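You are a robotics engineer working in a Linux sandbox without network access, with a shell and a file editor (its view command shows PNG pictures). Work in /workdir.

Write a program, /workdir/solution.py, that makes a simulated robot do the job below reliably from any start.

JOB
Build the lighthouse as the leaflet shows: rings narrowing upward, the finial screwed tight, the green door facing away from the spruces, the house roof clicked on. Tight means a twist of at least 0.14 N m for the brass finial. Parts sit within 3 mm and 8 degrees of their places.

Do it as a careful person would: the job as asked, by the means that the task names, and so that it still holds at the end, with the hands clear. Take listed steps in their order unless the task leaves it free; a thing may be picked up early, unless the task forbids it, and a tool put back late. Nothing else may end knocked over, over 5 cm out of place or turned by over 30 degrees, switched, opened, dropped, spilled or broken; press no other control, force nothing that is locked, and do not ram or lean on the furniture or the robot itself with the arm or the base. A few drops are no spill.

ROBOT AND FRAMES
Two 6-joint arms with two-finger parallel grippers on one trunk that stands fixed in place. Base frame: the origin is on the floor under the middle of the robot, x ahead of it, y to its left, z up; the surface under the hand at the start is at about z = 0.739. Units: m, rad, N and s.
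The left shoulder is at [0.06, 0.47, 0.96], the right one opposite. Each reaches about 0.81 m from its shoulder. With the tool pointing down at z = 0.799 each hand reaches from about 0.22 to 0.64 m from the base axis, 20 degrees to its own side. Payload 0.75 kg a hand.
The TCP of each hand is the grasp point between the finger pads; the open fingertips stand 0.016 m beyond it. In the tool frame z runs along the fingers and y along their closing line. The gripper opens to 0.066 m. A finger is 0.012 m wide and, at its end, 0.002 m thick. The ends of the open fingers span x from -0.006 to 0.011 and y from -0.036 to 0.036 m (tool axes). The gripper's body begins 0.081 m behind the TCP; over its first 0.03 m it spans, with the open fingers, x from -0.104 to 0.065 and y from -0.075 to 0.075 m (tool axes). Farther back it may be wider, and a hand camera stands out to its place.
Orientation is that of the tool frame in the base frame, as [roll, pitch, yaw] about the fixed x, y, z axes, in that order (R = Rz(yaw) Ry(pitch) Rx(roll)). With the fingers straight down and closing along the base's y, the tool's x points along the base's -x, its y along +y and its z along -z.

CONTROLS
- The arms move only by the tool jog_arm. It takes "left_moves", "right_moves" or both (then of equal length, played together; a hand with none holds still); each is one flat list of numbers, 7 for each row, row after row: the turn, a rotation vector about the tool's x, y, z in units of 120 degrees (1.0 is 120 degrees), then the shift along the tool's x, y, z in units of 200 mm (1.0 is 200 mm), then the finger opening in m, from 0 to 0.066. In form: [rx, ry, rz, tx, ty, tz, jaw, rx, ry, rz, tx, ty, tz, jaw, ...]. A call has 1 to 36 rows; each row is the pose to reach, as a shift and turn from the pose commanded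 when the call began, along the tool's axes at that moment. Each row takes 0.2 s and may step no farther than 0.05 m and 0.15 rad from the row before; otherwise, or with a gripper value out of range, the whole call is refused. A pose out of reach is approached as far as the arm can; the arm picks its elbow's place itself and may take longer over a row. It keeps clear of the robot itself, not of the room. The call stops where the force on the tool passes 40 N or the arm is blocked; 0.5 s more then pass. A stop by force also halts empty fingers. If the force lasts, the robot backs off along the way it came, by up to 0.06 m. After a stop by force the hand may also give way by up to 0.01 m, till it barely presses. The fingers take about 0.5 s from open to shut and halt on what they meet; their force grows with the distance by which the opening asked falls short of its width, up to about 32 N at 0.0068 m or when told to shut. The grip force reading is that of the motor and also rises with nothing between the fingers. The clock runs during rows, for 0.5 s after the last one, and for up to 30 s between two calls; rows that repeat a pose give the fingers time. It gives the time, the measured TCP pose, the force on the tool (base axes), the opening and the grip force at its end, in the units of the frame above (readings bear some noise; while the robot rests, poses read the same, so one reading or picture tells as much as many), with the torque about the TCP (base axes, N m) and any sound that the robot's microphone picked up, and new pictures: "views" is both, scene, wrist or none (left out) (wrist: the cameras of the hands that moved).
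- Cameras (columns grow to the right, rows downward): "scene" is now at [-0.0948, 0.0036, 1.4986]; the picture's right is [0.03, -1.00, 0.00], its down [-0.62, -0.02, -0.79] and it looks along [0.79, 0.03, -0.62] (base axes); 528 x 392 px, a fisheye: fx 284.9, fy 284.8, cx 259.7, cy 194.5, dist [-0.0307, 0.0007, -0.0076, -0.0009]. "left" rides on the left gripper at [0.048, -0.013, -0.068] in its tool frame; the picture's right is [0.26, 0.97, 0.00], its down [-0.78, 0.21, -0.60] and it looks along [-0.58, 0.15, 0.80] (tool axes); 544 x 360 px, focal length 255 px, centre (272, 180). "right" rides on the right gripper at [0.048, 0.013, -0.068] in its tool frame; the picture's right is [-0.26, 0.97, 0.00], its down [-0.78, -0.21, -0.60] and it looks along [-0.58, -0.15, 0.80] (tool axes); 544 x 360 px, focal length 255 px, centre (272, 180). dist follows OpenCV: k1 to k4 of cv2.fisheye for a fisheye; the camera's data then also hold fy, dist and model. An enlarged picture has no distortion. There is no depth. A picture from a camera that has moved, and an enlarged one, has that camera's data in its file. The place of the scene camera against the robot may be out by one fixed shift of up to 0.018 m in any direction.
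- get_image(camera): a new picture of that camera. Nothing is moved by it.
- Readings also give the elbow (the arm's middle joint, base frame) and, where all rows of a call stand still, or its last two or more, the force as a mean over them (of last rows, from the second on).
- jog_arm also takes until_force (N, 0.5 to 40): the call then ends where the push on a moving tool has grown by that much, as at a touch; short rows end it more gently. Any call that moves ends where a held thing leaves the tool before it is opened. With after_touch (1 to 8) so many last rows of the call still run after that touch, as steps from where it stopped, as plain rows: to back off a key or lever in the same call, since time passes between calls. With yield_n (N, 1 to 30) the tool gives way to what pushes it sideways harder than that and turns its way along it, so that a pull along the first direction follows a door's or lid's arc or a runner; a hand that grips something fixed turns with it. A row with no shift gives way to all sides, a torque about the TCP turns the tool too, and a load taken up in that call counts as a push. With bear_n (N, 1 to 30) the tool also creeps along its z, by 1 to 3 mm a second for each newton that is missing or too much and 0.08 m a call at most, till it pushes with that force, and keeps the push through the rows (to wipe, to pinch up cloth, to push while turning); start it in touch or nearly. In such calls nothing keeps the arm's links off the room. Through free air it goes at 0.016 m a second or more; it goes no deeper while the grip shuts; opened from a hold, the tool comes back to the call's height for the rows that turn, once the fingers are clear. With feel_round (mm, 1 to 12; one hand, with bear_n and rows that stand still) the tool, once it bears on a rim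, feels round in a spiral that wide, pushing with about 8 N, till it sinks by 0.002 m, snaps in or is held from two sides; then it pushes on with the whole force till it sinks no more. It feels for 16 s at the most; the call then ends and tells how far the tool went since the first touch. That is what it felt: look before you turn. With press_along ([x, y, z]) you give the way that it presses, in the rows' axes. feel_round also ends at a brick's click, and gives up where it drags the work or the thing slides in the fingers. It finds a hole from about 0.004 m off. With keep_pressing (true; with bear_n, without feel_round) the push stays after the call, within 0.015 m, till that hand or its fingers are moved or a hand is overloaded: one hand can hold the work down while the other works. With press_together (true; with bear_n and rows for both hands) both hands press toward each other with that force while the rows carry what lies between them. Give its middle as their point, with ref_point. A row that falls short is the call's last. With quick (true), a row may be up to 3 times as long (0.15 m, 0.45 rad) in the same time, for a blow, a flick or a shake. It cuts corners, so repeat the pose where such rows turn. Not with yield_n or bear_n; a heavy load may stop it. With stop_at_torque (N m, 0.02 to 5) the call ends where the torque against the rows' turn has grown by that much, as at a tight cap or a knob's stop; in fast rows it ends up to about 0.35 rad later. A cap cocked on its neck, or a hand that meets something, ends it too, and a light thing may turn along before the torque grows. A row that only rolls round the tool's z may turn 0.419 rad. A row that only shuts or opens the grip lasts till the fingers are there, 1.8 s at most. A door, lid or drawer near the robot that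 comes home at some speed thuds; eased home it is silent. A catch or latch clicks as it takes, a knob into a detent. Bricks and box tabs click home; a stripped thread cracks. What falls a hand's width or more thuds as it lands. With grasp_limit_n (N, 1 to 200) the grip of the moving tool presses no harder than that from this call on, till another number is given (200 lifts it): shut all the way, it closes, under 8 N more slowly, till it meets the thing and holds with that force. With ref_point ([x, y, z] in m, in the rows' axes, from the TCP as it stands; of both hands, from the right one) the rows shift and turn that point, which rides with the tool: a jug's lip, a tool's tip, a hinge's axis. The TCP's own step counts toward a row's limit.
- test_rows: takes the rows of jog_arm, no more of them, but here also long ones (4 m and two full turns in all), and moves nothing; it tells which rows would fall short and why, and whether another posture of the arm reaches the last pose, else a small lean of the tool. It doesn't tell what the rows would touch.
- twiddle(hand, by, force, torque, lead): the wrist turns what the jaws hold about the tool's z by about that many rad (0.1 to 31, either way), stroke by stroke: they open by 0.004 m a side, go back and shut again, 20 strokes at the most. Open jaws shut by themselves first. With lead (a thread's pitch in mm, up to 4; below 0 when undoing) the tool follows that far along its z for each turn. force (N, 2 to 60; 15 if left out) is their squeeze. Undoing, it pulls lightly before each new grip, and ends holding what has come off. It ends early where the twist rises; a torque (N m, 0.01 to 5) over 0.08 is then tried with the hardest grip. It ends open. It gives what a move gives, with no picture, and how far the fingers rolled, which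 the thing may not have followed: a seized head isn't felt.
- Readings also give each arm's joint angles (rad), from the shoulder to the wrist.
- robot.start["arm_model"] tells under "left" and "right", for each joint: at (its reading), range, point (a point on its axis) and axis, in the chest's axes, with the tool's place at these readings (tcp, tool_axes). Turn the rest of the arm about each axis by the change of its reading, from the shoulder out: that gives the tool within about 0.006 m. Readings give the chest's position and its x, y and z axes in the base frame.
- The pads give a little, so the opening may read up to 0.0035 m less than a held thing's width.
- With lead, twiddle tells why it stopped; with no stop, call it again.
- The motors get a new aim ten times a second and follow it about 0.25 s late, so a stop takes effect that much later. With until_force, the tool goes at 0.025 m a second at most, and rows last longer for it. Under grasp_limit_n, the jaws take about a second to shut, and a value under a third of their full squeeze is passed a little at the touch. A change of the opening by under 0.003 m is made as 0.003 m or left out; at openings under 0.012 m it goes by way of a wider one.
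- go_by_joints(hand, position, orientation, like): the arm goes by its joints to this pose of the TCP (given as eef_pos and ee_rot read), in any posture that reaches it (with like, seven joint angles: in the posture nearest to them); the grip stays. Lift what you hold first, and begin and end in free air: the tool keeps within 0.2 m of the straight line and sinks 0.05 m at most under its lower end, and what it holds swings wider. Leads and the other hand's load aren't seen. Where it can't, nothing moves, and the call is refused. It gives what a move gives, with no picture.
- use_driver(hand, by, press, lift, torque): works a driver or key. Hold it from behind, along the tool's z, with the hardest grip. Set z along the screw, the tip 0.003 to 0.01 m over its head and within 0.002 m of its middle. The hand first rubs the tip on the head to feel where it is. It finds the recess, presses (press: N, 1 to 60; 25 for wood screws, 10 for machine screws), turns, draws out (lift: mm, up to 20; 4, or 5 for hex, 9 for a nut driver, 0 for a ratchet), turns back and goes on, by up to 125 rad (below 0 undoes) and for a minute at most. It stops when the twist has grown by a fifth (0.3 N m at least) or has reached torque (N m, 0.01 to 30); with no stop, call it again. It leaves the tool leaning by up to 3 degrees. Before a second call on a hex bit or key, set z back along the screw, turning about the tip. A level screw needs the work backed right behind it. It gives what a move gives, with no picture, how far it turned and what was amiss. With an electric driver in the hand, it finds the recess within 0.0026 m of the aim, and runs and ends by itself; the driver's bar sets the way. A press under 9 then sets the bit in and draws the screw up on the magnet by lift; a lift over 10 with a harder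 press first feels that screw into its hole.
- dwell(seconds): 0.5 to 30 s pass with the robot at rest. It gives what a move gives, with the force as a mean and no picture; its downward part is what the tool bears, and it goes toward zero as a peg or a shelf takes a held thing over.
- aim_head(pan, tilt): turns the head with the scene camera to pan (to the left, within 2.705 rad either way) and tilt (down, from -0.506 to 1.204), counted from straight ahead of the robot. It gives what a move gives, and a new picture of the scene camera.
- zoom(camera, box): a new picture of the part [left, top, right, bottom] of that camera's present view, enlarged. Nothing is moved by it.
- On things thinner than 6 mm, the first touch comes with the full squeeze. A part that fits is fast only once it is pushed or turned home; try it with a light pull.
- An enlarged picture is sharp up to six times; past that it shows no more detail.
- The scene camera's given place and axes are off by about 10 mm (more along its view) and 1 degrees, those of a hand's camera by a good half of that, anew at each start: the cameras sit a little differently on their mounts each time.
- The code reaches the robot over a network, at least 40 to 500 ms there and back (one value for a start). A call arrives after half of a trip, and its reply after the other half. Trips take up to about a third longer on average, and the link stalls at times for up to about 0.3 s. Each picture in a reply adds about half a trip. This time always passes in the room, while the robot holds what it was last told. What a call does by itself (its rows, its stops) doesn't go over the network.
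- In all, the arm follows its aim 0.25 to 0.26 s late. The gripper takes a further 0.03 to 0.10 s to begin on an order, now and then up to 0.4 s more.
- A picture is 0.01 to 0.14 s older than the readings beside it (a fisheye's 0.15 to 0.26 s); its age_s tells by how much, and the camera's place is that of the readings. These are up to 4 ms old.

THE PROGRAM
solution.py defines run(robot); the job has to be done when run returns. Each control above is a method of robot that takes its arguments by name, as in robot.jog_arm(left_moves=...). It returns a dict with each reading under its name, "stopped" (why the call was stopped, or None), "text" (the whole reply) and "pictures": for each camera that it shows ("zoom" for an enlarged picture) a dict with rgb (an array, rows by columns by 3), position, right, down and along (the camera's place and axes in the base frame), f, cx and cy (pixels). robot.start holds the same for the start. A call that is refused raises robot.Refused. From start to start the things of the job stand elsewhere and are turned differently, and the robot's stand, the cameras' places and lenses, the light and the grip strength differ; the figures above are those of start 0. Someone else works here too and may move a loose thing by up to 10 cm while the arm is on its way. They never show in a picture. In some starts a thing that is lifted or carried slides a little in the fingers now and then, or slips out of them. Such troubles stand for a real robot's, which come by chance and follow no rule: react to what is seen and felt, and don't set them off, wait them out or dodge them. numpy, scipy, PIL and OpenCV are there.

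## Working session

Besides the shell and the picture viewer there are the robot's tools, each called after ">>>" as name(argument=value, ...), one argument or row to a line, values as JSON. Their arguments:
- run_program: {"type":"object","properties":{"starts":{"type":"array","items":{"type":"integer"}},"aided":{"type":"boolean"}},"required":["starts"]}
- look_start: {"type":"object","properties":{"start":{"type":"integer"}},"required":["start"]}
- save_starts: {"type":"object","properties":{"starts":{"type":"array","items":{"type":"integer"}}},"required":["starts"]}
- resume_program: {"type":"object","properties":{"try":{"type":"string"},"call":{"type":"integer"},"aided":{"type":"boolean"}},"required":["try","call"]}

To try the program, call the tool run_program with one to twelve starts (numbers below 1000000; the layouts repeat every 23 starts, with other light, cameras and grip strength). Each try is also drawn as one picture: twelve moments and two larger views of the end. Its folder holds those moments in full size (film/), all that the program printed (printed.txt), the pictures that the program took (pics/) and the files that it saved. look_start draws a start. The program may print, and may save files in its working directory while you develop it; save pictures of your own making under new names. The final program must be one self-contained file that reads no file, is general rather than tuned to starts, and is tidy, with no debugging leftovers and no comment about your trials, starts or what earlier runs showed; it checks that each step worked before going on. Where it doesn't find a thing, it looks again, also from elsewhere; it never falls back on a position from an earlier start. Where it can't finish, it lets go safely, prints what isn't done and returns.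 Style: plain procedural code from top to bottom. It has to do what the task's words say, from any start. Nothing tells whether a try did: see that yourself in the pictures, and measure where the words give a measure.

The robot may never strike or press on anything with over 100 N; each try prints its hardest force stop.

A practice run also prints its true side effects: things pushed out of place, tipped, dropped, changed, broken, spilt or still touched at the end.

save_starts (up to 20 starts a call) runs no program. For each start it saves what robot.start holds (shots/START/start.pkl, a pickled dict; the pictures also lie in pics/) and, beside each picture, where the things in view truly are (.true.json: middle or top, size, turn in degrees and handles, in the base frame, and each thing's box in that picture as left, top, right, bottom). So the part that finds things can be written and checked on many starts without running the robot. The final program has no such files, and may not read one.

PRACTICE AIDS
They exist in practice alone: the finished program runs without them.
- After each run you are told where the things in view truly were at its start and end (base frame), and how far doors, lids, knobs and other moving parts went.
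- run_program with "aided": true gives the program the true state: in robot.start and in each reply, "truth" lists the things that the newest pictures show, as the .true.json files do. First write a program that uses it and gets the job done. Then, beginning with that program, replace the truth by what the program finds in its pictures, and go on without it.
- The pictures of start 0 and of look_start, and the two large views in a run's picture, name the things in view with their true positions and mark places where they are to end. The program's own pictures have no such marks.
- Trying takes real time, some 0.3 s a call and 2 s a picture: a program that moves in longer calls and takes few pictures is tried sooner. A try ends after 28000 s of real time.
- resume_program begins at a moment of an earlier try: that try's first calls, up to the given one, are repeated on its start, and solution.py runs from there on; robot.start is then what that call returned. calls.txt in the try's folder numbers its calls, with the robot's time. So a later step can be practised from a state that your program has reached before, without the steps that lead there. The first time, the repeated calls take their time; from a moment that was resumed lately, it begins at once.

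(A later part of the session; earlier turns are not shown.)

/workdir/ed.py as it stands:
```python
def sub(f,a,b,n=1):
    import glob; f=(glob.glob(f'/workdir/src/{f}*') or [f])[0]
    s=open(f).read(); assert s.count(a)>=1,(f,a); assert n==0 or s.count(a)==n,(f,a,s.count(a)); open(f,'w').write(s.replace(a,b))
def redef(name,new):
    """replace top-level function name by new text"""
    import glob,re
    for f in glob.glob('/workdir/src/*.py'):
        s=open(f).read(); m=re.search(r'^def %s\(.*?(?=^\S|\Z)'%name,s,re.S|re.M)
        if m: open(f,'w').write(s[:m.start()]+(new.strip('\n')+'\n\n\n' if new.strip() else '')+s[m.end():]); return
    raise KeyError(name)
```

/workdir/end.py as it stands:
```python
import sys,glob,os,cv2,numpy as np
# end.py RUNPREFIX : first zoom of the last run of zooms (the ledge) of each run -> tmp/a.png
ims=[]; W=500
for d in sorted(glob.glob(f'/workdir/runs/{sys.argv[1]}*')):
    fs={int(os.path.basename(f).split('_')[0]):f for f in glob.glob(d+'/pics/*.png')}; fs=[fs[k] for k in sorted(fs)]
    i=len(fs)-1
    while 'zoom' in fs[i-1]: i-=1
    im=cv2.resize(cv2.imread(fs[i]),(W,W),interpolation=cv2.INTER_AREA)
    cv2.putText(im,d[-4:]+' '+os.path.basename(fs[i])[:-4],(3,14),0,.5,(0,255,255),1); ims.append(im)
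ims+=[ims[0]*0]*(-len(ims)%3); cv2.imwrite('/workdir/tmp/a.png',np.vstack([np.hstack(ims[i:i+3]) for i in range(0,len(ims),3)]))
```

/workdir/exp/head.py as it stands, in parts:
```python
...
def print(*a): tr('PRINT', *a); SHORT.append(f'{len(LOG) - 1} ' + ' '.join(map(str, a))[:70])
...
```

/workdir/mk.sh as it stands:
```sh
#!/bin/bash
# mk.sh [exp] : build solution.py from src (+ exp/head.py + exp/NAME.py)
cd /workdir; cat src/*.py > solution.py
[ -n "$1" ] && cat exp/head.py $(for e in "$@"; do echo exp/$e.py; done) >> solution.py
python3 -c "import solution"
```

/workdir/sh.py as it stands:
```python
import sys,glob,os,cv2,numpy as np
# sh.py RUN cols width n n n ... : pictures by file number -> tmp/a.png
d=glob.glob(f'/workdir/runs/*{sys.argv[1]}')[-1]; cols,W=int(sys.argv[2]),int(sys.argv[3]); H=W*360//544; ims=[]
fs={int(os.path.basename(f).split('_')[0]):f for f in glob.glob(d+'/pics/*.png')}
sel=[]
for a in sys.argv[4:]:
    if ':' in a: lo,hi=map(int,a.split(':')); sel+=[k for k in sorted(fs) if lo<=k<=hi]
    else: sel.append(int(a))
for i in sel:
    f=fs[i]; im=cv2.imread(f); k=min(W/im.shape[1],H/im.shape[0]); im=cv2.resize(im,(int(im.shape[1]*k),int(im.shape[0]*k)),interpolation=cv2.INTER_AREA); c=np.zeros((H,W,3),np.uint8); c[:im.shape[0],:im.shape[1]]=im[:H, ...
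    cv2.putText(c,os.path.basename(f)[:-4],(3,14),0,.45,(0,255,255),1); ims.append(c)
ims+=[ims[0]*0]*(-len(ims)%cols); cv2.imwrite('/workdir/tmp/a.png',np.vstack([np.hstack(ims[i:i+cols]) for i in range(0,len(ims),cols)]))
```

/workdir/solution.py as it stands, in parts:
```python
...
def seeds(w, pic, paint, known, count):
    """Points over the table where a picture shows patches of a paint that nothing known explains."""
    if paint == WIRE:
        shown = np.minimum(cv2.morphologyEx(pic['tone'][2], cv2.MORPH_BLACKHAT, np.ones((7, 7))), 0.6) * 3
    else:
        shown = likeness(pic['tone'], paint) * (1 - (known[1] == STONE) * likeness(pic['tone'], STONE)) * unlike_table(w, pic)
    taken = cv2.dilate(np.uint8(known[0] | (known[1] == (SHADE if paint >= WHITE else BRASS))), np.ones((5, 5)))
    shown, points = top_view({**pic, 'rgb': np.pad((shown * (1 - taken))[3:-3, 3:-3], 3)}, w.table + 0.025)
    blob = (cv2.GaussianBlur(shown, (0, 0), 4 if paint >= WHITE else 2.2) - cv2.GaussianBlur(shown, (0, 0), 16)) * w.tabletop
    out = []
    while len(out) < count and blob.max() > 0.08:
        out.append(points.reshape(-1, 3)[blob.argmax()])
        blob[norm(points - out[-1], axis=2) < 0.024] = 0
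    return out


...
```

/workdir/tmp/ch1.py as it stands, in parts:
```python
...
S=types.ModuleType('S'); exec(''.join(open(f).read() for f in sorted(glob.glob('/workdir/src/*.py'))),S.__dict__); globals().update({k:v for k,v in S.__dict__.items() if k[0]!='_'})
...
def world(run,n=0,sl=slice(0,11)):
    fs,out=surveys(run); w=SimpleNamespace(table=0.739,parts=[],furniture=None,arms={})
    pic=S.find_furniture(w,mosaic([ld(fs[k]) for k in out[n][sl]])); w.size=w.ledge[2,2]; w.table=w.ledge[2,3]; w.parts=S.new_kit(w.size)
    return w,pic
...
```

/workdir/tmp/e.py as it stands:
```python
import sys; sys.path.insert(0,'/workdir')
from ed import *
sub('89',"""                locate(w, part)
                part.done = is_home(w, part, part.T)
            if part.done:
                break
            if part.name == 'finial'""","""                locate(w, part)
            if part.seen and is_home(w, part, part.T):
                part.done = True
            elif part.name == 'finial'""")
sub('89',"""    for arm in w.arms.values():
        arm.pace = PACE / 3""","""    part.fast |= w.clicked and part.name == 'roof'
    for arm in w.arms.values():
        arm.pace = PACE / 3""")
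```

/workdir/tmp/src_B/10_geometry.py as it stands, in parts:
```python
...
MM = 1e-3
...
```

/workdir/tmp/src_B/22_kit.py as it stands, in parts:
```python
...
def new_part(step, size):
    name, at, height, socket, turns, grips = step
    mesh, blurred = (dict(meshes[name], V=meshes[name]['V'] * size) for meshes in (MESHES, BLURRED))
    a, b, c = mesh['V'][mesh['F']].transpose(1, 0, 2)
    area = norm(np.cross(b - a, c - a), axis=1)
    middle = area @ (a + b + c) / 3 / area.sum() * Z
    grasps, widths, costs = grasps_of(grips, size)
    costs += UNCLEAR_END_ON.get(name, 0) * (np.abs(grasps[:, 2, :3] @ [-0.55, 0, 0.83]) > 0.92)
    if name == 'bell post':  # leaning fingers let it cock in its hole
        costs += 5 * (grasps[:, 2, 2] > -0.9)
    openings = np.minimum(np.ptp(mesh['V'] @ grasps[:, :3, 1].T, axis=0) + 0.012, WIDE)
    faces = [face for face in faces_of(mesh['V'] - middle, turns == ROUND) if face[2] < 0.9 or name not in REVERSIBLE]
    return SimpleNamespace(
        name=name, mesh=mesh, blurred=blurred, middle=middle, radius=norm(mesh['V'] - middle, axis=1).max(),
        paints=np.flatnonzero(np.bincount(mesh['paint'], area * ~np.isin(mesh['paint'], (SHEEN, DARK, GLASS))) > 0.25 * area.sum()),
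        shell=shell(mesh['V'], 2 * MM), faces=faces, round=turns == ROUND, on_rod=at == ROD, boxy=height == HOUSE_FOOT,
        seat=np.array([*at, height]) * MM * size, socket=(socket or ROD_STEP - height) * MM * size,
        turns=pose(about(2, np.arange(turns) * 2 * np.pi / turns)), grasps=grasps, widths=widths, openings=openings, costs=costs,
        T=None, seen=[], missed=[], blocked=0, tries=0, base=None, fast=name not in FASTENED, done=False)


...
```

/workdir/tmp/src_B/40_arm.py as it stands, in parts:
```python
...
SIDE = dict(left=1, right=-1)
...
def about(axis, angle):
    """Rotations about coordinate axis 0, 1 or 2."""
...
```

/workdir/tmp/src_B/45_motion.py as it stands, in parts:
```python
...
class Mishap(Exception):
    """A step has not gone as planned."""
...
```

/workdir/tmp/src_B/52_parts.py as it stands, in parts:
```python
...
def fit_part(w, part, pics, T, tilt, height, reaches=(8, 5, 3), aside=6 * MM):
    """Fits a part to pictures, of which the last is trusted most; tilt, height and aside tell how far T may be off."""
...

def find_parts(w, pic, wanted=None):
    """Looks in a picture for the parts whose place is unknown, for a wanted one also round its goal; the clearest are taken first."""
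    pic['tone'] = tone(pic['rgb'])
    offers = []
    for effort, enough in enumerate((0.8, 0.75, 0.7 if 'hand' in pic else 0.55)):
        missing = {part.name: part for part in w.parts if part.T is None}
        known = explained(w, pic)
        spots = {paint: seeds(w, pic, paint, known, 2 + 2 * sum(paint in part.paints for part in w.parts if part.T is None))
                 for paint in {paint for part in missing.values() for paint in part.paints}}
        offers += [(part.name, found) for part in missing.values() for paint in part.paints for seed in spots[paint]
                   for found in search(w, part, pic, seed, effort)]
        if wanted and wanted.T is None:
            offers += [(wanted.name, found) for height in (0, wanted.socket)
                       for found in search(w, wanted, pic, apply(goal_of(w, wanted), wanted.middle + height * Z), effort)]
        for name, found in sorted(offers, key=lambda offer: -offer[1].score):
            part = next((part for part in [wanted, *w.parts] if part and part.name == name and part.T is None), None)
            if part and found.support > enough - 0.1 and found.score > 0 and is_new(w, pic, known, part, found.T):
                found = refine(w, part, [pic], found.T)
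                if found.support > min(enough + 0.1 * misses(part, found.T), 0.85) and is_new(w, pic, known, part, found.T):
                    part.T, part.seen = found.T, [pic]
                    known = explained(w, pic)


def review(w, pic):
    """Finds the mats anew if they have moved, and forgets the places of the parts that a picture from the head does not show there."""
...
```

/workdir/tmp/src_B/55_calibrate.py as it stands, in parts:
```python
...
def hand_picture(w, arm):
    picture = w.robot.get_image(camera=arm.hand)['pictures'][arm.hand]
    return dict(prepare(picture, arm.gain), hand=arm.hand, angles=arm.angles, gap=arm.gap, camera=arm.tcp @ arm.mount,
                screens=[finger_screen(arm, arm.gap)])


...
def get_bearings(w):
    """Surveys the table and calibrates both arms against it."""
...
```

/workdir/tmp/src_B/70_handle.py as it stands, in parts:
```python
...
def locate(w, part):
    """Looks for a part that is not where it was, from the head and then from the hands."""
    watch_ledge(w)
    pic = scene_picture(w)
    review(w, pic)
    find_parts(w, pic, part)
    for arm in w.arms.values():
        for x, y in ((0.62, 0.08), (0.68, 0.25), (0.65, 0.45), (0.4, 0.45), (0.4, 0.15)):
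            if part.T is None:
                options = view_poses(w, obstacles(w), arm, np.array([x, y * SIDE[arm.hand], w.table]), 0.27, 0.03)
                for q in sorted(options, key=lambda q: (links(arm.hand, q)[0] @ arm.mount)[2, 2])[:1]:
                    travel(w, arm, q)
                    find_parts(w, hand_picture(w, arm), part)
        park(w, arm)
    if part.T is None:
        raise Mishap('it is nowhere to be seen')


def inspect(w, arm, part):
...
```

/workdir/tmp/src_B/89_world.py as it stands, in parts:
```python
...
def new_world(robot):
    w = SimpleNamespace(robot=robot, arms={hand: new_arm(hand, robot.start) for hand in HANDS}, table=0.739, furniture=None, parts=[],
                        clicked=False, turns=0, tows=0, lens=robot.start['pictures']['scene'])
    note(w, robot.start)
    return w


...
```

View /workdir/tmp/a.png

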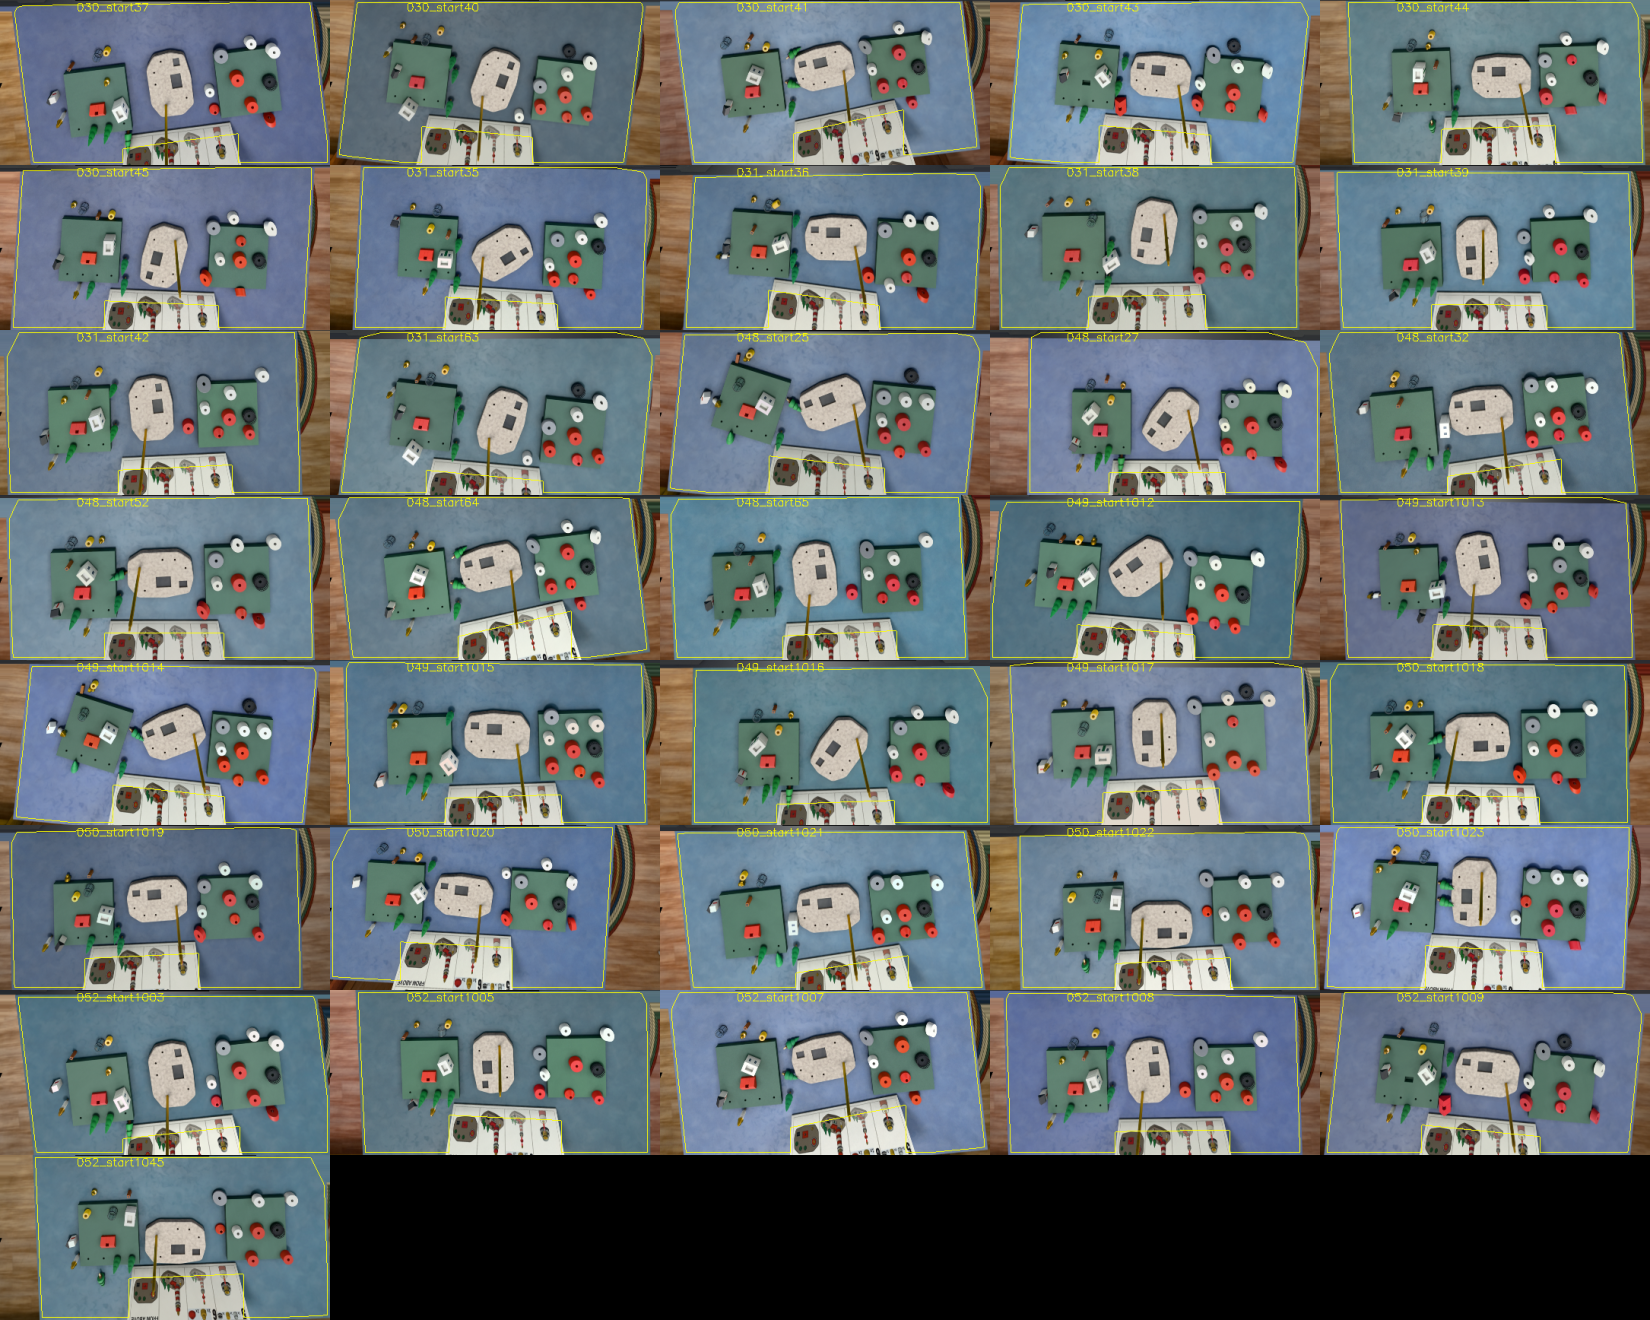

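```bash
cd /workdir && python - <<'E'
from ed import *
sub('22','missed=[], blocked=0,','missed=[], sought=0, blocked=0,')
sub('52','''    offers = []
    for effort''','''    offers, spare = [], 2 + 6 * min(wanted.sought, 3) if wanted else 2
    for effort''')
sub('52','known, 2 + 2 * sum(','known, spare + 2 * sum(')
sub('70','''from the head and then from the hands."""
''','''from the head and then from the hands, which look from other places each time."""
    aside = 0.1 * min(part.sought, 1) * about(2, 2.4 * part.sought) @ X
''')
sub('70','(0.4, 0.45), (0.4, 0.15))','(0.4, 0.45), (0.36, 0.3), (0.4, 0.15))')
sub('70','np.array([x, y * SIDE[arm.hand], w.table]), 0.27','aside + [x, y * SIDE[arm.hand], w.table], 0.27')
sub('70','''        raise Mishap('it is nowhere''','''        part.sought += 1
        raise Mishap('it is nowhere''')
E
diff -r tmp/src_B src | cut -c1-170; grep -n "^def about" -A8 src/10_geometry.py; cat > tmp/ch4.py <<'E'
from ch1 import *
import time
runs=[os.path.basename(d) for p in sys.argv[2:] for d in sorted(glob.glob(f'/workdir/runs/{p}_*'))]
for run in runs[int(sys.argv[1])::2]:
    w,pic=world(run); t=time.time(); S.find_parts(w,pic); out=[]
    for p in w.parts:
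        if p.T is None: out.append(p.name+' MISSING')
        else:
            s=fit_part(w,p,[pic],p.T,0.02,MM,(5,3)).support
            if s<0.7: out.append(f'({p.name} {s:.2f})')
    print(run,f'{time.time()-t:.0f}s',*out,flush=True)
E
cd tmp; time (timeout 560 python ch4.py 0 052 050 049 & timeout 560 python ch4.py 1 052 050 049; wait)
```

```text
diff -r tmp/src_B/22_kit.py src/22_kit.py
158c158
<         T=None, seen=[], missed=[], blocked=0, tries=0, base=None, fast=name not in FASTENED, done=False)
---
>         T=None, seen=[], missed=[], sought=0, blocked=0, tries=0, base=None, fast=name not in FASTENED, done=False)
diff -r tmp/src_B/50_survey.py src/50_survey.py
113,114c113,115
<     alike = np.uint8(np.hypot(red - np.median(red), blue - np.median(blue)) + (light < -1.5) < 0.15)
<     top = cv2.fillConvexPoly(0 * alike, cv2.convexHull(cv2.findNonZero(cv2.erode(alike, np.ones((7, 7))))), 1) > 0
---
>     alike = (np.hypot(red - np.median(red), blue - np.median(blue)) < 0.15) & (light > -1.5) & inside(pic, project(pic, points))
>     core = cv2.erode(np.uint8(alike), np.ones((7, 7)), borderValue=0)
>     top = cv2.fillConvexPoly(0 * core, cv2.convexHull(cv2.findNonZero(core)), 1) > 0
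diff -r tmp/src_B/52_parts.py src/52_parts.py
177c177
<     offers = []
---
>     offers, spare = [], 2 + 6 * min(wanted.sought, 3) if wanted else 2
181c181
<         spots = {paint: seeds(w, pic, paint, known, 2 + 2 * sum(paint in part.paints for part in w.parts if part.T is None))
---
>         spots = {paint: seeds(w, pic, paint, known, spare + 2 * sum(paint in part.paints for part in w.parts if part.T is None))
diff -r tmp/src_B/70_handle.py src/70_handle.py
5c5,6
<     """Looks for a part that is not where it was, from the head and then from the hands."""
---
>     """Looks for a part that is not where it was, from the head and then from the hands, which look from other places each time."""
>     aside = 0.1 * min(part.sought, 1) * about(2, 2.4 * part.sought) @ X
11c12
<         for x, y in ((0.62, 0.08), (0.68, 0.25), (0.65, 0.45), (0.4, 0.45), (0.4, 0.15)):
---
>         for x, y in ((0.62, 0.08), (0.68, 0.25), (0.65, 0.45), (0.4, 0.45), (0.36, 0.3), (0.4, 0.15)):
13c14
<                 options = view_poses(w, obstacles(w), arm, np.array([x, y * SIDE[arm.hand], w.table]), 0.27, 0.03)
---
>                 options = view_poses(w, obstacles(w), arm, aside + [x, y * SIDE[arm.hand], w.table], 0.27, 0.03)
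18a20
>         part.sought += 1
052_start1003 24s
052_start1005 31s
052_start1007 22s
052_start1008 18s
052_start1045 21s
052_start1009 31s
050_start1019 21s
050_start1018 22s
050_start1021 27s
050_start1020 28s
050_start1023 25s
050_start1022 30s
049_start1013 21s
049_start1012 17s
049_start1015 28s
049_start1014 34s
049_start1016 20s
049_start1017 35s shed MISSING
real	4m22.459s
user	8m26.250s
sys	0m8.359s
```

```bash
cd /workdir && python - <<'E'
from ed import *
sub('52','''    offers, spare = [], 2 + 6 * min(wanted.sought, 3) if wanted else 2
''','''    offers = []
''')
sub('52','def find_parts(w, pic, wanted=None):','def find_parts(w, pic, wanted=None, spare=2):')
sub('70','''about(2, 2.4 * part.sought) @ X
''','''about(2, 2.4 * part.sought) @ X
    spare_seeds = 2 + 6 * min(part.sought, 3)
    part.sought += 1
''')
sub('70','''    review(w, pic)
    find_parts(w, pic, part)
''','''    review(w, pic)
    find_parts(w, pic, part, spare_seeds)
''')
sub('70','find_parts(w, hand_picture(w, arm), part)','find_parts(w, hand_picture(w, arm), part, spare_seeds)')
sub('70','''        part.sought += 1
        raise Mishap('it is nowhere to be seen')
''','''        raise Mishap('it is nowhere to be seen')
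    part.sought = 0
''')
E
sed -n 1,28p src/70_handle.py; cat exp/full.py; cat exp/bear.py; grep -n -E "find_parts|def log|def note_|def P" exp/head.py | cut -c1-200
cat > exp/seek.py <<'E'


def run(robot):
    global find_parts
    w = new_world(robot)
    get_bearings(w)
    part = next(p for p in w.parts if p.name == 'chimney')
    print('head:', part.T[:3, 3].round(3), [p.name for p in w.parts if p.T is None])
    real = find_parts
    find_parts = lambda w, pic, *a: real(w, pic, *a) if 'hand' in pic else None
    for k in range(3):
        part.T, part.sought = None, k
        try:
            locate(w, part)
            print(k, part.T[:3, 3].round(3), part.T[2, 2].round(2))
        except Mishap as e:
            print(k, e)
E
```

```text
# ---------------------------------------------------------------- taking parts and putting them down


def locate(w, part):
    """Looks for a part that is not where it was, from the head and then from the hands, which look from other places each time."""
    aside = 0.1 * min(part.sought, 1) * about(2, 2.4 * part.sought) @ X
    spare_seeds = 2 + 6 * min(part.sought, 3)
    part.sought += 1
    watch_ledge(w)
    pic = scene_picture(w)
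    review(w, pic)
    find_parts(w, pic, part, spare_seeds)
    for arm in w.arms.values():
        for x, y in ((0.62, 0.08), (0.68, 0.25), (0.65, 0.45), (0.4, 0.45), (0.36, 0.3), (0.4, 0.15)):
            if part.T is None:
                options = view_poses(w, obstacles(w), arm, aside + [x, y * SIDE[arm.hand], w.table], 0.27, 0.03)
                for q in sorted(options, key=lambda q: (links(arm.hand, q)[0] @ arm.mount)[2, 2])[:1]:
                    travel(w, arm, q)
                    find_parts(w, hand_picture(w, arm), part, spare_seeds)
        park(w, arm)
    if part.T is None:
        raise Mishap('it is nowhere to be seen')
    part.sought = 0


def inspect(w, arm, part):
    """Corrects the pose of a part by a picture from the hand; if that fails again where the head clearly sees it, the head is trusted."""
    found = refine(w, part, [*part.seen, hand_picture(w, arm)], part.T)
CAP[:] = [2400, 11000, 2]
def body(robot):
    w = new_world(robot); get_bearings(w); save(w, f'w{len(LOG) - 1}.pkl')
run = guarded(body)
86:wrap('find_parts', lambda w, *a: [p for p in w.parts if p.T is None], lambda r, b, w, *a: [(tr('found', p.name, None if p.T is None else f'{p.T[:3, 3] / MM} tilt {np.arccos(min(p.T[2, 2], 1)) / DEG
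```

```bash
cd /workdir && cat src/*.py exp/seek.py > solution.py && python -c "import solution"
```

```text
(no output)
```

>>> run_program(
  starts=[1009],
  aided=true,
)

```text
start 1009: the program ran to its end; ended at 474 s after 187 calls; force stops 0; side effects: none; picture: runs/053_start1009/film.png
truly, at the start (base frame, m): granite ledge middle [0.515, 0.029, 0.853], turned -96.0 degrees; tower plinth middle [0.43, 0.243, 0.762], turned 149.0 degrees; large red ring middle [0.574, 0.32, 0.772], turned -96.0 degrees; large white ring middle [0.494, 0.459, 0.767], turned -6.0 degrees; medium red ring middle [0.624, 0.178, 0.765], turned -125.0 degrees; medium white ring middle [0.469, 0.336, 0.772], turned -94.0 degrees; small red ring middle [0.676, 0.443, 0.764], turned -172.0 degrees; small white ring middle [0.545, 0.189, 0.764], turned 117.0 degrees; railed gallery middle [0.401, 0.33, 0.754], turned -97.0 degrees; amber lens middle [0.416, -0.215, 0.774], turned -149.0 degrees; lantern window middle [0.35, -0.179, 0.758], turned 131.0 degrees; lantern dome middle [0.639, 0.31, 0.772], turned -48.0 degrees; keeper house middle [0.497, -0.194, 0.779], turned -144.0 degrees; brick chimney middle [0.362, -0.303, 0.761], turned 147.0 degrees; oil shed middle [0.494, -0.351, 0.78], turned -171.0 degrees; toy spruce middle [0.446, -0.112, 0.78], turned 87.0 degrees
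truly, at the end (base frame, m): granite ledge middle [0.515, 0.029, 0.853], turned -96.0 degrees; tower plinth middle [0.43, 0.243, 0.762], turned 149.0 degrees; large red ring middle [0.574, 0.32, 0.772], turned -96.0 degrees; large white ring middle [0.494, 0.459, 0.767], turned -6.0 degrees; medium red ring middle [0.624, 0.178, 0.765], turned -125.0 degrees; medium white ring middle [0.469, 0.336, 0.772], turned -94.0 degrees; small red ring middle [0.676, 0.443, 0.764], turned -172.0 degrees; small white ring middle [0.545, 0.189, 0.764], turned 117.0 degrees; railed gallery middle [0.401, 0.33, 0.754], turned -97.0 degrees; amber lens middle [0.416, -0.215, 0.774], turned -149.0 degrees; lantern window middle [0.35, -0.179, 0.758], turned 131.0 degrees; lantern dome middle [0.639, 0.31, 0.772], turned -48.0 degrees; keeper house middle [0.497, -0.194, 0.779], turned -144.0 degrees; oil shed middle [0.494, -0.351, 0.78], turned -171.0 degrees; toy spruce middle [0.446, -0.112, 0.78], turned 87.0 degrees; toy spruce middle [0.645, -0.275, 0.78], turned -178.0 degrees
head: [ 0.372 -0.3    0.745] []
0 [ 0.37  -0.298  0.745] 1.0
1 [ 0.371 -0.299  0.778] -1.0
2 [0.363 0.633 0.762] -0.36
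```

```bash
cd /workdir && ls runs/053_start1009/pics | grep png | sort -n | grep -v zoom | tail -32 | tr '\n' ' '; python - <<'E'
import glob,os,subprocess
fs=sorted((int(os.path.basename(f).split('_')[0]),f) for f in glob.glob('/workdir/runs/053_start1009/pics/*.png'))
last=[k for i,(k,f) in enumerate(fs) if 'zoom' not in f and (i==len(fs)-1 or 'zoom' in fs[i+1][1])][-3:]
subprocess.run(['python','sh.py','053_start1009','3','544',*map(str,last)])
E
```

```text
069_right.png 072_right.png 074_right.png 077_right.png 079_right.png 082_right.png 084_right.png 087_right.png 089_right.png 121_left.png 124_left.png 126_left.png 128_left.png 130_left.png 134_left.png 140_right.png 142_right.png 145_right.png 147_right.png 164_left.png 166_left.png 169_left.png 172_left.png 175_left.png 177_left.png 182_right.png 184_right.png 188_right.png 207_left.png 211_left.png 213_left.png 216_left.png 
```

View /workdir/tmp/a.png

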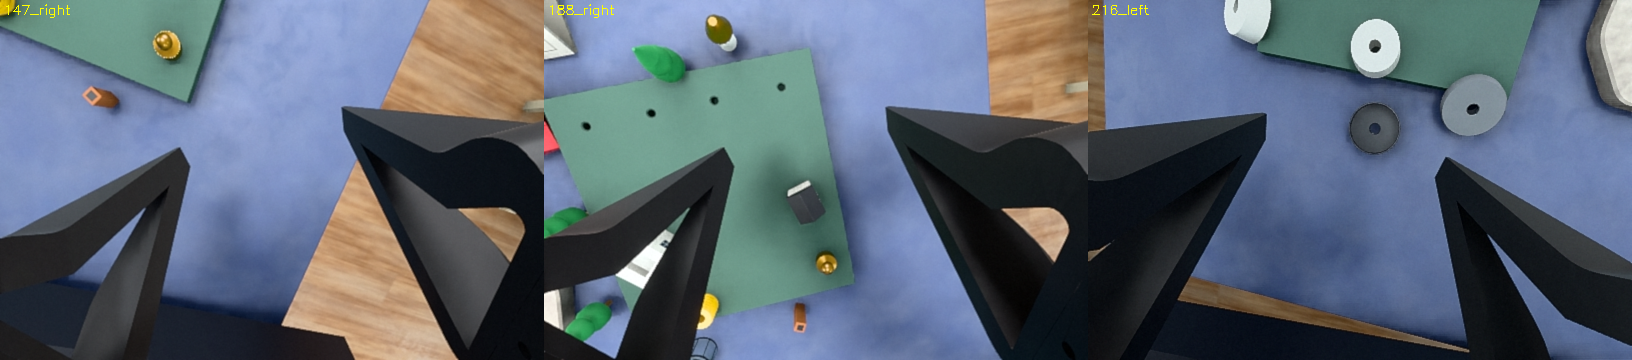

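```bash
cd /workdir && python - <<'E'
from ed import *
sub('52','''* w.tabletop
    out = []
''','''* w.tabletop
    if paint == BRICK:  # a wooden floor beside the table has that colour too
        blob *= cv2.erode(np.uint8(w.tabletop), np.ones((15, 15)), borderValue=0)
    out = []
''')
E
cd tmp; (timeout 560 python ch4.py 0 052 048 031 030 & timeout 560 python ch4.py 1 052 048 031 030; wait) | tr '\n' ';'; cd ..; ./mk.sh && python tmp/unused.py && cp solution.py tmp/final_c.py
```

```text
052_start1003 24s;052_start1005 33s;052_start1007 22s;052_start1008 18s;052_start1045 22s;052_start1009 31s;048_start27 23s;048_start25 34s;048_start52 20s;048_start65 17s;048_start32 29s;048_start64 19s;031_start36 32s;031_start35 18s;031_start39 30s (plinth 0.70);031_start38 21s;031_start63 19s;031_start42 20s;030_start40 18s;030_start37 25s;030_start43 25s;030_start41 18s;030_start45 20s;030_start44 20s;140
```

```bash
cd /workdir && cmp solution.py tmp/final_c.py && echo same && ls runs | tail -2
```

```text
same
052_start1045
053_start1009
```

>>> run_program(
  starts=[1001,1002,1006,1010,1011,1032],
)

```text
start 1001: the program ran to its end; ended at 1896 s after 953 calls; force stops 0; side effects: none; picture: runs/054_start1001/film.png
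truly, at the start (base frame, m): granite ledge middle [0.559, 0.025, 0.842], turned 123.0 degrees; tower plinth middle [0.493, 0.243, 0.758], turned 5.0 degrees; large red ring middle [0.567, 0.31, 0.762], turned -92.0 degrees; large white ring middle [0.424, 0.421, 0.745], turned -98.0 degrees; medium red ring middle [0.646, 0.229, 0.762], turned -92.0 degrees; medium white ring middle [0.481, 0.336, 0.762], turned 86.0 degrees; small red ring middle [0.714, 0.379, 0.745], turned -123.0 degrees; small white ring middle [0.59, 0.21, 0.762], turned -96.0 degrees; railed gallery middle [0.515, 0.403, 0.761], turned -154.0 degrees; amber lens middle [0.457, -0.263, 0.763], turned -173.0 degrees; lantern window middle [0.394, -0.241, 0.748], turned -150.0 degrees; lantern dome middle [0.649, 0.307, 0.761], turned -92.0 degrees; keeper house middle [0.571, -0.201, 0.769], turned -92.0 degrees; brick chimney middle [0.474, -0.19, 0.768], turned 136.0 degrees; oil shed middle [0.443, -0.409, 0.753], turned -103.0 degrees; toy spruce middle [0.666, -0.157, 0.77], turned 9.0 degrees
truly, at the end (base frame, m): granite ledge middle [0.381, -0.051, 0.842], turned 48.0 degrees; tower plinth middle [0.31, -0.087, 0.761], turned -148.0 degrees; large red ring middle [0.311, -0.086, 0.777], turned 120.0 degrees; large white ring middle [0.31, -0.087, 0.797], turned 141.0 degrees; medium red ring middle [0.31, -0.086, 0.816], turned 156.0 degrees; medium white ring middle [0.31, -0.087, 0.836], turned -28.0 degrees; small red ring middle [0.31, -0.086, 0.855], turned -179.0 degrees; small white ring middle [0.31, -0.087, 0.875], turned -148.0 degrees; railed gallery middle [0.31, -0.087, 0.894], turned -149.0 degrees; amber lens middle [0.31, -0.087, 0.905], turned -129.0 degrees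; lantern window middle [0.311, -0.087, 0.906], turned -155.0 degrees; lantern dome middle [0.31, -0.086, 0.929], turned -147.0 degrees; keeper house middle [0.407, -0.061, 0.768], turned 48.0 degrees; brick chimney middle [0.407, -0.061, 0.808], turned 138.0 degrees; oil shed middle [0.463, -0.015, 0.768], turned -132.0 degrees; toy spruce middle [0.379, 0.026, 0.779], turned 81.0 degrees
medium white ring: it is not where it was
The lighthouse is built.

start 1002: the program ran to its end; ended at 2030 s after 1025 calls; force stops 0; side effects: none; picture: runs/054_start1002/film.png
truly, at the start (base frame, m): granite ledge middle [0.477, 0.033, 0.844], turned -91.0 degrees; tower plinth middle [0.441, 0.228, 0.757], turned 22.0 degrees; large red ring middle [0.544, 0.317, 0.761], turned -94.0 degrees; large white ring middle [0.414, 0.412, 0.756], turned 34.0 degrees; medium red ring middle [0.631, 0.161, 0.744], turned -124.0 degrees; medium white ring middle [0.405, 0.328, 0.754], turned 74.0 degrees; small red ring middle [0.7, 0.375, 0.753], turned 68.0 degrees; small white ring middle [0.654, 0.242, 0.761], turned 59.0 degrees; railed gallery middle [0.55, 0.398, 0.761], turned -94.0 degrees; amber lens middle [0.341, -0.206, 0.746], turned 32.0 degrees; lantern window middle [0.346, -0.237, 0.747], turned 177.0 degrees; lantern dome middle [0.629, 0.311, 0.761], turned -94.0 degrees; keeper house middle [0.48, -0.182, 0.768], turned -70.0 degrees; brick chimney middle [0.425, -0.291, 0.767], turned -115.0 degrees; oil shed middle [0.504, -0.405, 0.752], turned 175.0 degrees; toy spruce middle [0.544, -0.136, 0.769], turned -43.0 degrees
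truly, at the end (base frame, m): granite ledge middle [0.379, 0.045, 0.844], turned -34.0 degrees; tower plinth middle [0.333, 0.113, 0.761], turned -6.0 degrees; large red ring middle [0.333, 0.113, 0.777], turned 81.0 degrees; large white ring middle [0.333, 0.113, 0.797], turned 77.0 degrees; medium red ring middle [0.333, 0.114, 0.817], turned 155.0 degrees; medium white ring middle [0.333, 0.113, 0.838], turned 118.0 degrees; small red ring middle [0.333, 0.113, 0.858], turned -64.0 degrees; railed gallery middle [0.333, 0.113, 0.898], turned -133.0 degrees; lantern window middle [0.332, 0.112, 0.91], turned -80.0 degrees; lantern dome middle [0.333, 0.114, 0.934], turned -127.0 degrees; keeper house middle [0.374, 0.018, 0.767], turned -34.0 degrees; oil shed middle [0.427, -0.033, 0.768], turned 146.0 degrees; toy spruce middle [0.458, 0.059, 0.779], turned -64.0 degrees; toy spruce middle [0.471, 0.01, 0.779], turned -46.0 degrees; toy spruce middle [0.42, 0.087, 0.779], turned 49.0 degrees; fog bell middle [0.298, 0.034, 0.772], turned 67.0 degrees
The lighthouse is built.

start 1006: the program ran to its end; ended at 2131 s after 1029 calls; force stops 0; side effects: none; picture: runs/054_start1006/film.png
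truly, at the start (base frame, m): granite ledge middle [0.538, 0.018, 0.841], turned 161.0 degrees; tower plinth middle [0.552, 0.196, 0.757], turned 141.0 degrees; large red ring middle [0.584, 0.294, 0.761], turned -96.0 degrees; large white ring middle [0.46, 0.398, 0.755], turned 121.0 degrees; medium red ring middle [0.632, 0.197, 0.761], turned 174.0 degrees; medium white ring middle [0.502, 0.304, 0.761], turned -96.0 degrees; small red ring middle [0.66, 0.384, 0.761], turned 57.0 degrees; small white ring middle [0.683, 0.115, 0.744], turned 7.0 degrees; railed gallery middle [0.423, 0.318, 0.744], turned 73.0 degrees; amber lens middle [0.34, -0.206, 0.746], turned 74.0 degrees; lantern window middle [0.376, -0.264, 0.747], turned -111.0 degrees; lantern dome middle [0.678, 0.306, 0.761], turned 4.0 degrees; keeper house middle [0.635, -0.323, 0.768], turned 53.0 degrees; brick chimney middle [0.371, -0.311, 0.75], turned -77.0 degrees; oil shed middle [0.487, -0.373, 0.769], turned 157.0 degrees; toy spruce middle [0.631, -0.165, 0.769], turned 117.0 degrees
truly, at the end (base frame, m): granite ledge middle [0.391, -0.034, 0.841], turned 78.0 degrees; tower plinth middle [0.346, -0.101, 0.761], turned 77.0 degrees; large red ring middle [0.346, -0.101, 0.776], turned -162.0 degrees; large white ring middle [0.346, -0.101, 0.796], turned -160.0 degrees; medium red ring middle [0.347, -0.101, 0.816], turned 138.0 degrees; medium white ring middle [0.347, -0.1, 0.835], turned -44.0 degrees; small red ring middle [0.346, -0.101, 0.855], turned 36.0 degrees; railed gallery middle [0.347, -0.101, 0.894], turned 148.0 degrees; amber lens middle [0.346, -0.101, 0.905], turned 84.0 degrees; lantern window middle [0.346, -0.101, 0.906], turned -87.0 degrees; lantern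 dome middle [0.347, -0.101, 0.929], turned -43.0 degrees; keeper house middle [0.418, -0.029, 0.767], turned 78.0 degrees; oil shed middle [0.444, 0.037, 0.768], turned 78.0 degrees; toy spruce middle [0.339, -0.012, 0.778], turned 99.0 degrees; toy spruce middle [0.35, 0.031, 0.778], turned -101.0 degrees; toy spruce middle [0.389, 0.061, 0.778], turned 124.0 degrees
The lighthouse is built.

start 1010: the program ran to its end; ended at 2063 s after 1029 calls; force stops 0; side effects: none; picture: runs/054_start1010/film.png
truly, at the start (base frame, m): granite ledge middle [0.526, 0.059, 0.838], turned -90.0 degrees; tower plinth middle [0.457, 0.231, 0.755], turned -31.0 degrees; large red ring middle [0.596, 0.232, 0.76], turned 57.0 degrees; large white ring middle [0.41, 0.462, 0.752], turned -29.0 degrees; medium red ring middle [0.658, 0.331, 0.754], turned -16.0 degrees; medium white ring middle [0.381, 0.32, 0.743], turned -60.0 degrees; small red ring middle [0.608, 0.459, 0.753], turned -66.0 degrees; small white ring middle [0.529, 0.253, 0.76], turned -89.0 degrees; railed gallery middle [0.526, 0.408, 0.759], turned -89.0 degrees; amber lens middle [0.359, -0.219, 0.744], turned 41.0 degrees; lantern window middle [0.399, -0.299, 0.746], turned 83.0 degrees; lantern dome middle [0.456, 0.337, 0.759], turned 10.0 degrees; keeper house middle [0.488, -0.262, 0.766], turned 178.0 degrees; brick chimney middle [0.462, -0.196, 0.766], turned -77.0 degrees; oil shed middle [0.679, -0.357, 0.75], turned -102.0 degrees; toy spruce middle [0.585, -0.119, 0.767], turned 112.0 degrees
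truly, at the end (base frame, m): granite ledge middle [0.426, 0.004, 0.838], turned -31.0 degrees; tower plinth middle [0.378, 0.066, 0.759], turned 163.0 degrees; large red ring middle [0.378, 0.066, 0.774], turned -77.0 degrees; large white ring middle [0.378, 0.066, 0.794], turned 111.0 degrees; medium red ring middle [0.378, 0.066, 0.813], turned -134.0 degrees; medium white ring middle [0.377, 0.066, 0.832], turned -151.0 degrees; small red ring middle [0.378, 0.066, 0.852], turned 178.0 degrees; railed gallery middle [0.378, 0.066, 0.89], turned -126.0 degrees; lantern dome middle [0.377, 0.066, 0.924], turned -32.0 degrees; keeper house middle [0.422, -0.022, 0.766], turned -31.0 degrees; oil shed middle [0.477, -0.068, 0.766], turned -31.0 degrees; toy spruce middle [0.462, 0.046, 0.777], turned 102.0 degrees; toy spruce middle [0.5, 0.021, 0.777], turned -89.0 degrees; toy spruce middle [0.515, -0.025, 0.777], turned 124.0 degrees; fog bell middle [0.349, -0.012, 0.77], turned 94.0 degrees; brass finial middle [0.378, 0.066, 0.945], turned 120.0 degrees
finial: stopped in row 5 (left hand): the held thing left the tool; the commanded pose is now the measured one
The lighthouse is built.

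start 1011: the program ran to its end; ended at 1858 s after 980 calls; force stops 0; side effects: none; picture: runs/054_start1011/film.png
truly, at the start (base frame, m): granite ledge middle [0.562, 0.004, 0.838], turned -15.0 degrees; tower plinth middle [0.447, 0.202, 0.755], turned 41.0 degrees; large red ring middle [0.573, 0.304, 0.759], turned -94.0 degrees; large white ring middle [0.456, 0.43, 0.755], turned 41.0 degrees; medium red ring middle [0.647, 0.17, 0.753], turned 107.0 degrees; medium white ring middle [0.42, 0.286, 0.742], turned -175.0 degrees; small red ring middle [0.708, 0.309, 0.752], turned 70.0 degrees; small white ring middle [0.568, 0.226, 0.759], turned -94.0 degrees; railed gallery middle [0.579, 0.382, 0.758], turned -94.0 degrees; amber lens middle [0.396, -0.2, 0.744], turned -70.0 degrees; lantern window middle [0.369, -0.311, 0.745], turned -103.0 degrees; lantern dome middle [0.504, 0.312, 0.759], turned 112.0 degrees; keeper house middle [0.494, -0.204, 0.766], turned 178.0 degrees; brick chimney middle [0.395, -0.251, 0.748], turned -79.0 degrees; oil shed middle [0.557, -0.399, 0.766], turned -22.0 degrees; toy spruce middle [0.579, -0.148, 0.767], turned -92.0 degrees
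truly, at the end (base frame, m): granite ledge middle [0.412, -0.04, 0.838], turned 34.0 degrees; large red ring middle [0.335, -0.059, 0.774], turned -134.0 degrees; large white ring middle [0.335, -0.059, 0.794], turned 140.0 degrees; medium red ring middle [0.335, -0.058, 0.813], turned 47.0 degrees; medium white ring middle [0.335, -0.058, 0.833], turned 98.0 degrees; small red ring middle [0.334, -0.058, 0.852], turned -42.0 degrees; small white ring middle [0.335, -0.058, 0.872], turned -105.0 degrees; railed gallery middle [0.335, -0.058, 0.891], turned -100.0 degrees; amber lens middle [0.334, -0.058, 0.901], turned -25.0 degrees; lantern window middle [0.334, -0.059, 0.903], turned -86.0 degrees; lantern dome middle [0.334, -0.058, 0.925], turned 128.0 degrees; keeper house middle [0.435, -0.055, 0.765], turned 34.0 degrees; brick chimney middle [0.435, -0.054, 0.805], turned -56.0 degrees; oil shed middle [0.5, -0.024, 0.766], turned 34.0 degrees; toy spruce middle [0.427, 0.035, 0.776], turned -94.0 degrees; toy spruce middle [0.39, 0.011, 0.776], turned -73.0 degrees
The lighthouse is built.

start 1032: the program ran to its end; ended at 2130 s after 1048 calls; force stops 0; side effects: none; picture: runs/054_start1032/film.png
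truly, at the start (base frame, m): granite ledge middle [0.515, 0.029, 0.853], turned -96.0 degrees; tower plinth middle [0.43, 0.243, 0.762], turned 149.0 degrees; large red ring middle [0.574, 0.319, 0.772], turned -96.0 degrees; large white ring middle [0.494, 0.459, 0.767], turned -6.0 degrees; medium red ring middle [0.624, 0.178, 0.765], turned -125.0 degrees; medium white ring middle [0.469, 0.336, 0.772], turned -94.0 degrees; small red ring middle [0.676, 0.443, 0.764], turned -172.0 degrees; small white ring middle [0.545, 0.189, 0.764], turned 117.0 degrees; railed gallery middle [0.401, 0.33, 0.754], turned -97.0 degrees; amber lens middle [0.416, -0.216, 0.774], turned -149.0 degrees; lantern window middle [0.35, -0.179, 0.758], turned 131.0 degrees; lantern dome middle [0.639, 0.31, 0.772], turned -48.0 degrees; keeper house middle [0.496, -0.194, 0.779], turned -144.0 degrees; brick chimney middle [0.362, -0.303, 0.761], turned 147.0 degrees; oil shed middle [0.494, -0.351, 0.78], turned -171.0 degrees; toy spruce middle [0.446, -0.112, 0.78], turned 87.0 degrees
truly, at the end (base frame, m): granite ledge middle [0.456, 0.059, 0.853], turned -57.0 degrees; tower plinth middle [0.44, 0.139, 0.772], turned -133.0 degrees; large red ring middle [0.439, 0.139, 0.787], turned -133.0 degrees; large white ring middle [0.439, 0.139, 0.807], turned -59.0 degrees; medium red ring middle [0.439, 0.138, 0.827], turned 169.0 degrees; medium white ring middle [0.44, 0.138, 0.847], turned -71.0 degrees; small red ring middle [0.439, 0.139, 0.868], turned 128.0 degrees; railed gallery middle [0.439, 0.138, 0.907], turned -112.0 degrees; lantern dome middle [0.439, 0.138, 0.942], turned -72.0 degrees; keeper house middle [0.44, 0.037, 0.778], turned -57.0 degrees;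 oil shed middle [0.471, -0.031, 0.779], turned 124.0 degrees; toy spruce middle [0.533, 0.042, 0.79], turned 156.0 degrees; toy spruce middle [0.527, -0.008, 0.79], turned -127.0 degrees; toy spruce middle [0.509, 0.081, 0.79], turned -166.0 degrees; fog bell middle [0.378, 0.08, 0.783], turned -36.0 degrees; brass finial middle [0.439, 0.139, 0.964], turned 107.0 degrees
roof: no grasp leads to its place
The lighthouse is built.
```

```bash
cd /workdir && cmp solution.py tmp/final_c.py && echo same; python end.py 054
```

```text
same
```

View /workdir/tmp/a.png

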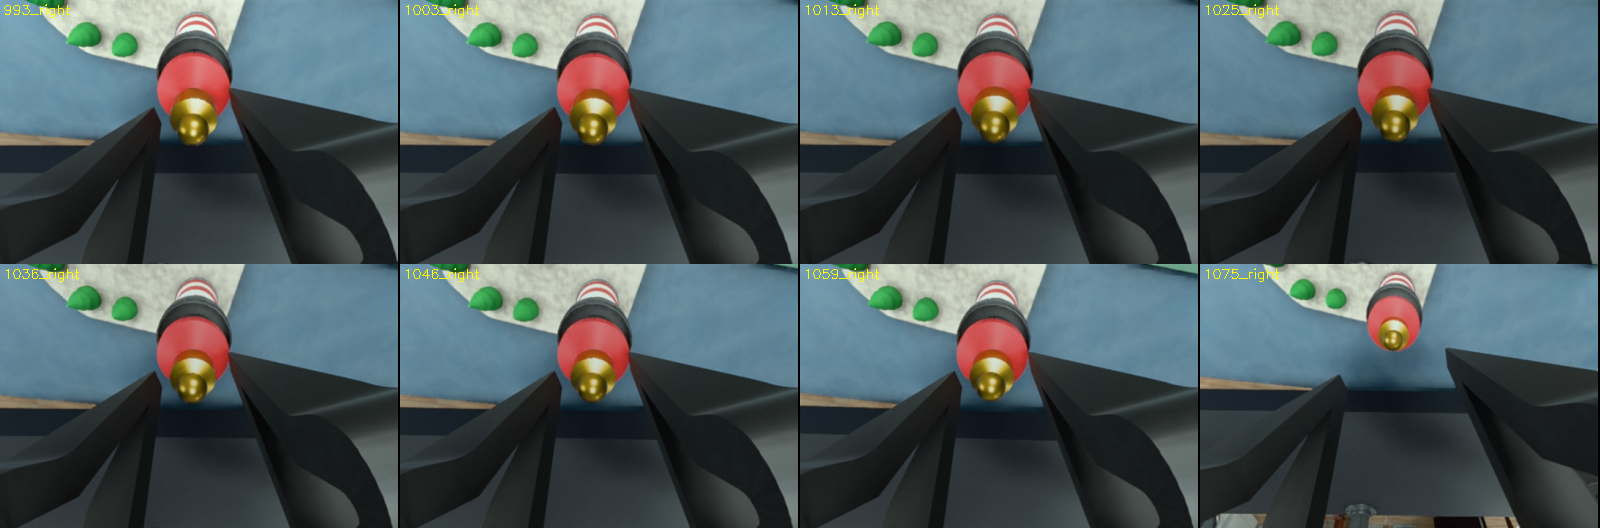

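```bash
cd /workdir && cmp solution.py tmp/final_c.py && echo same; python sh.py 054_start1006 4 400 $(ls runs/054_start1006/pics | grep png | grep -v zoom | sort -n | tail -8 | cut -d_ -f1)
```

```text
same
```

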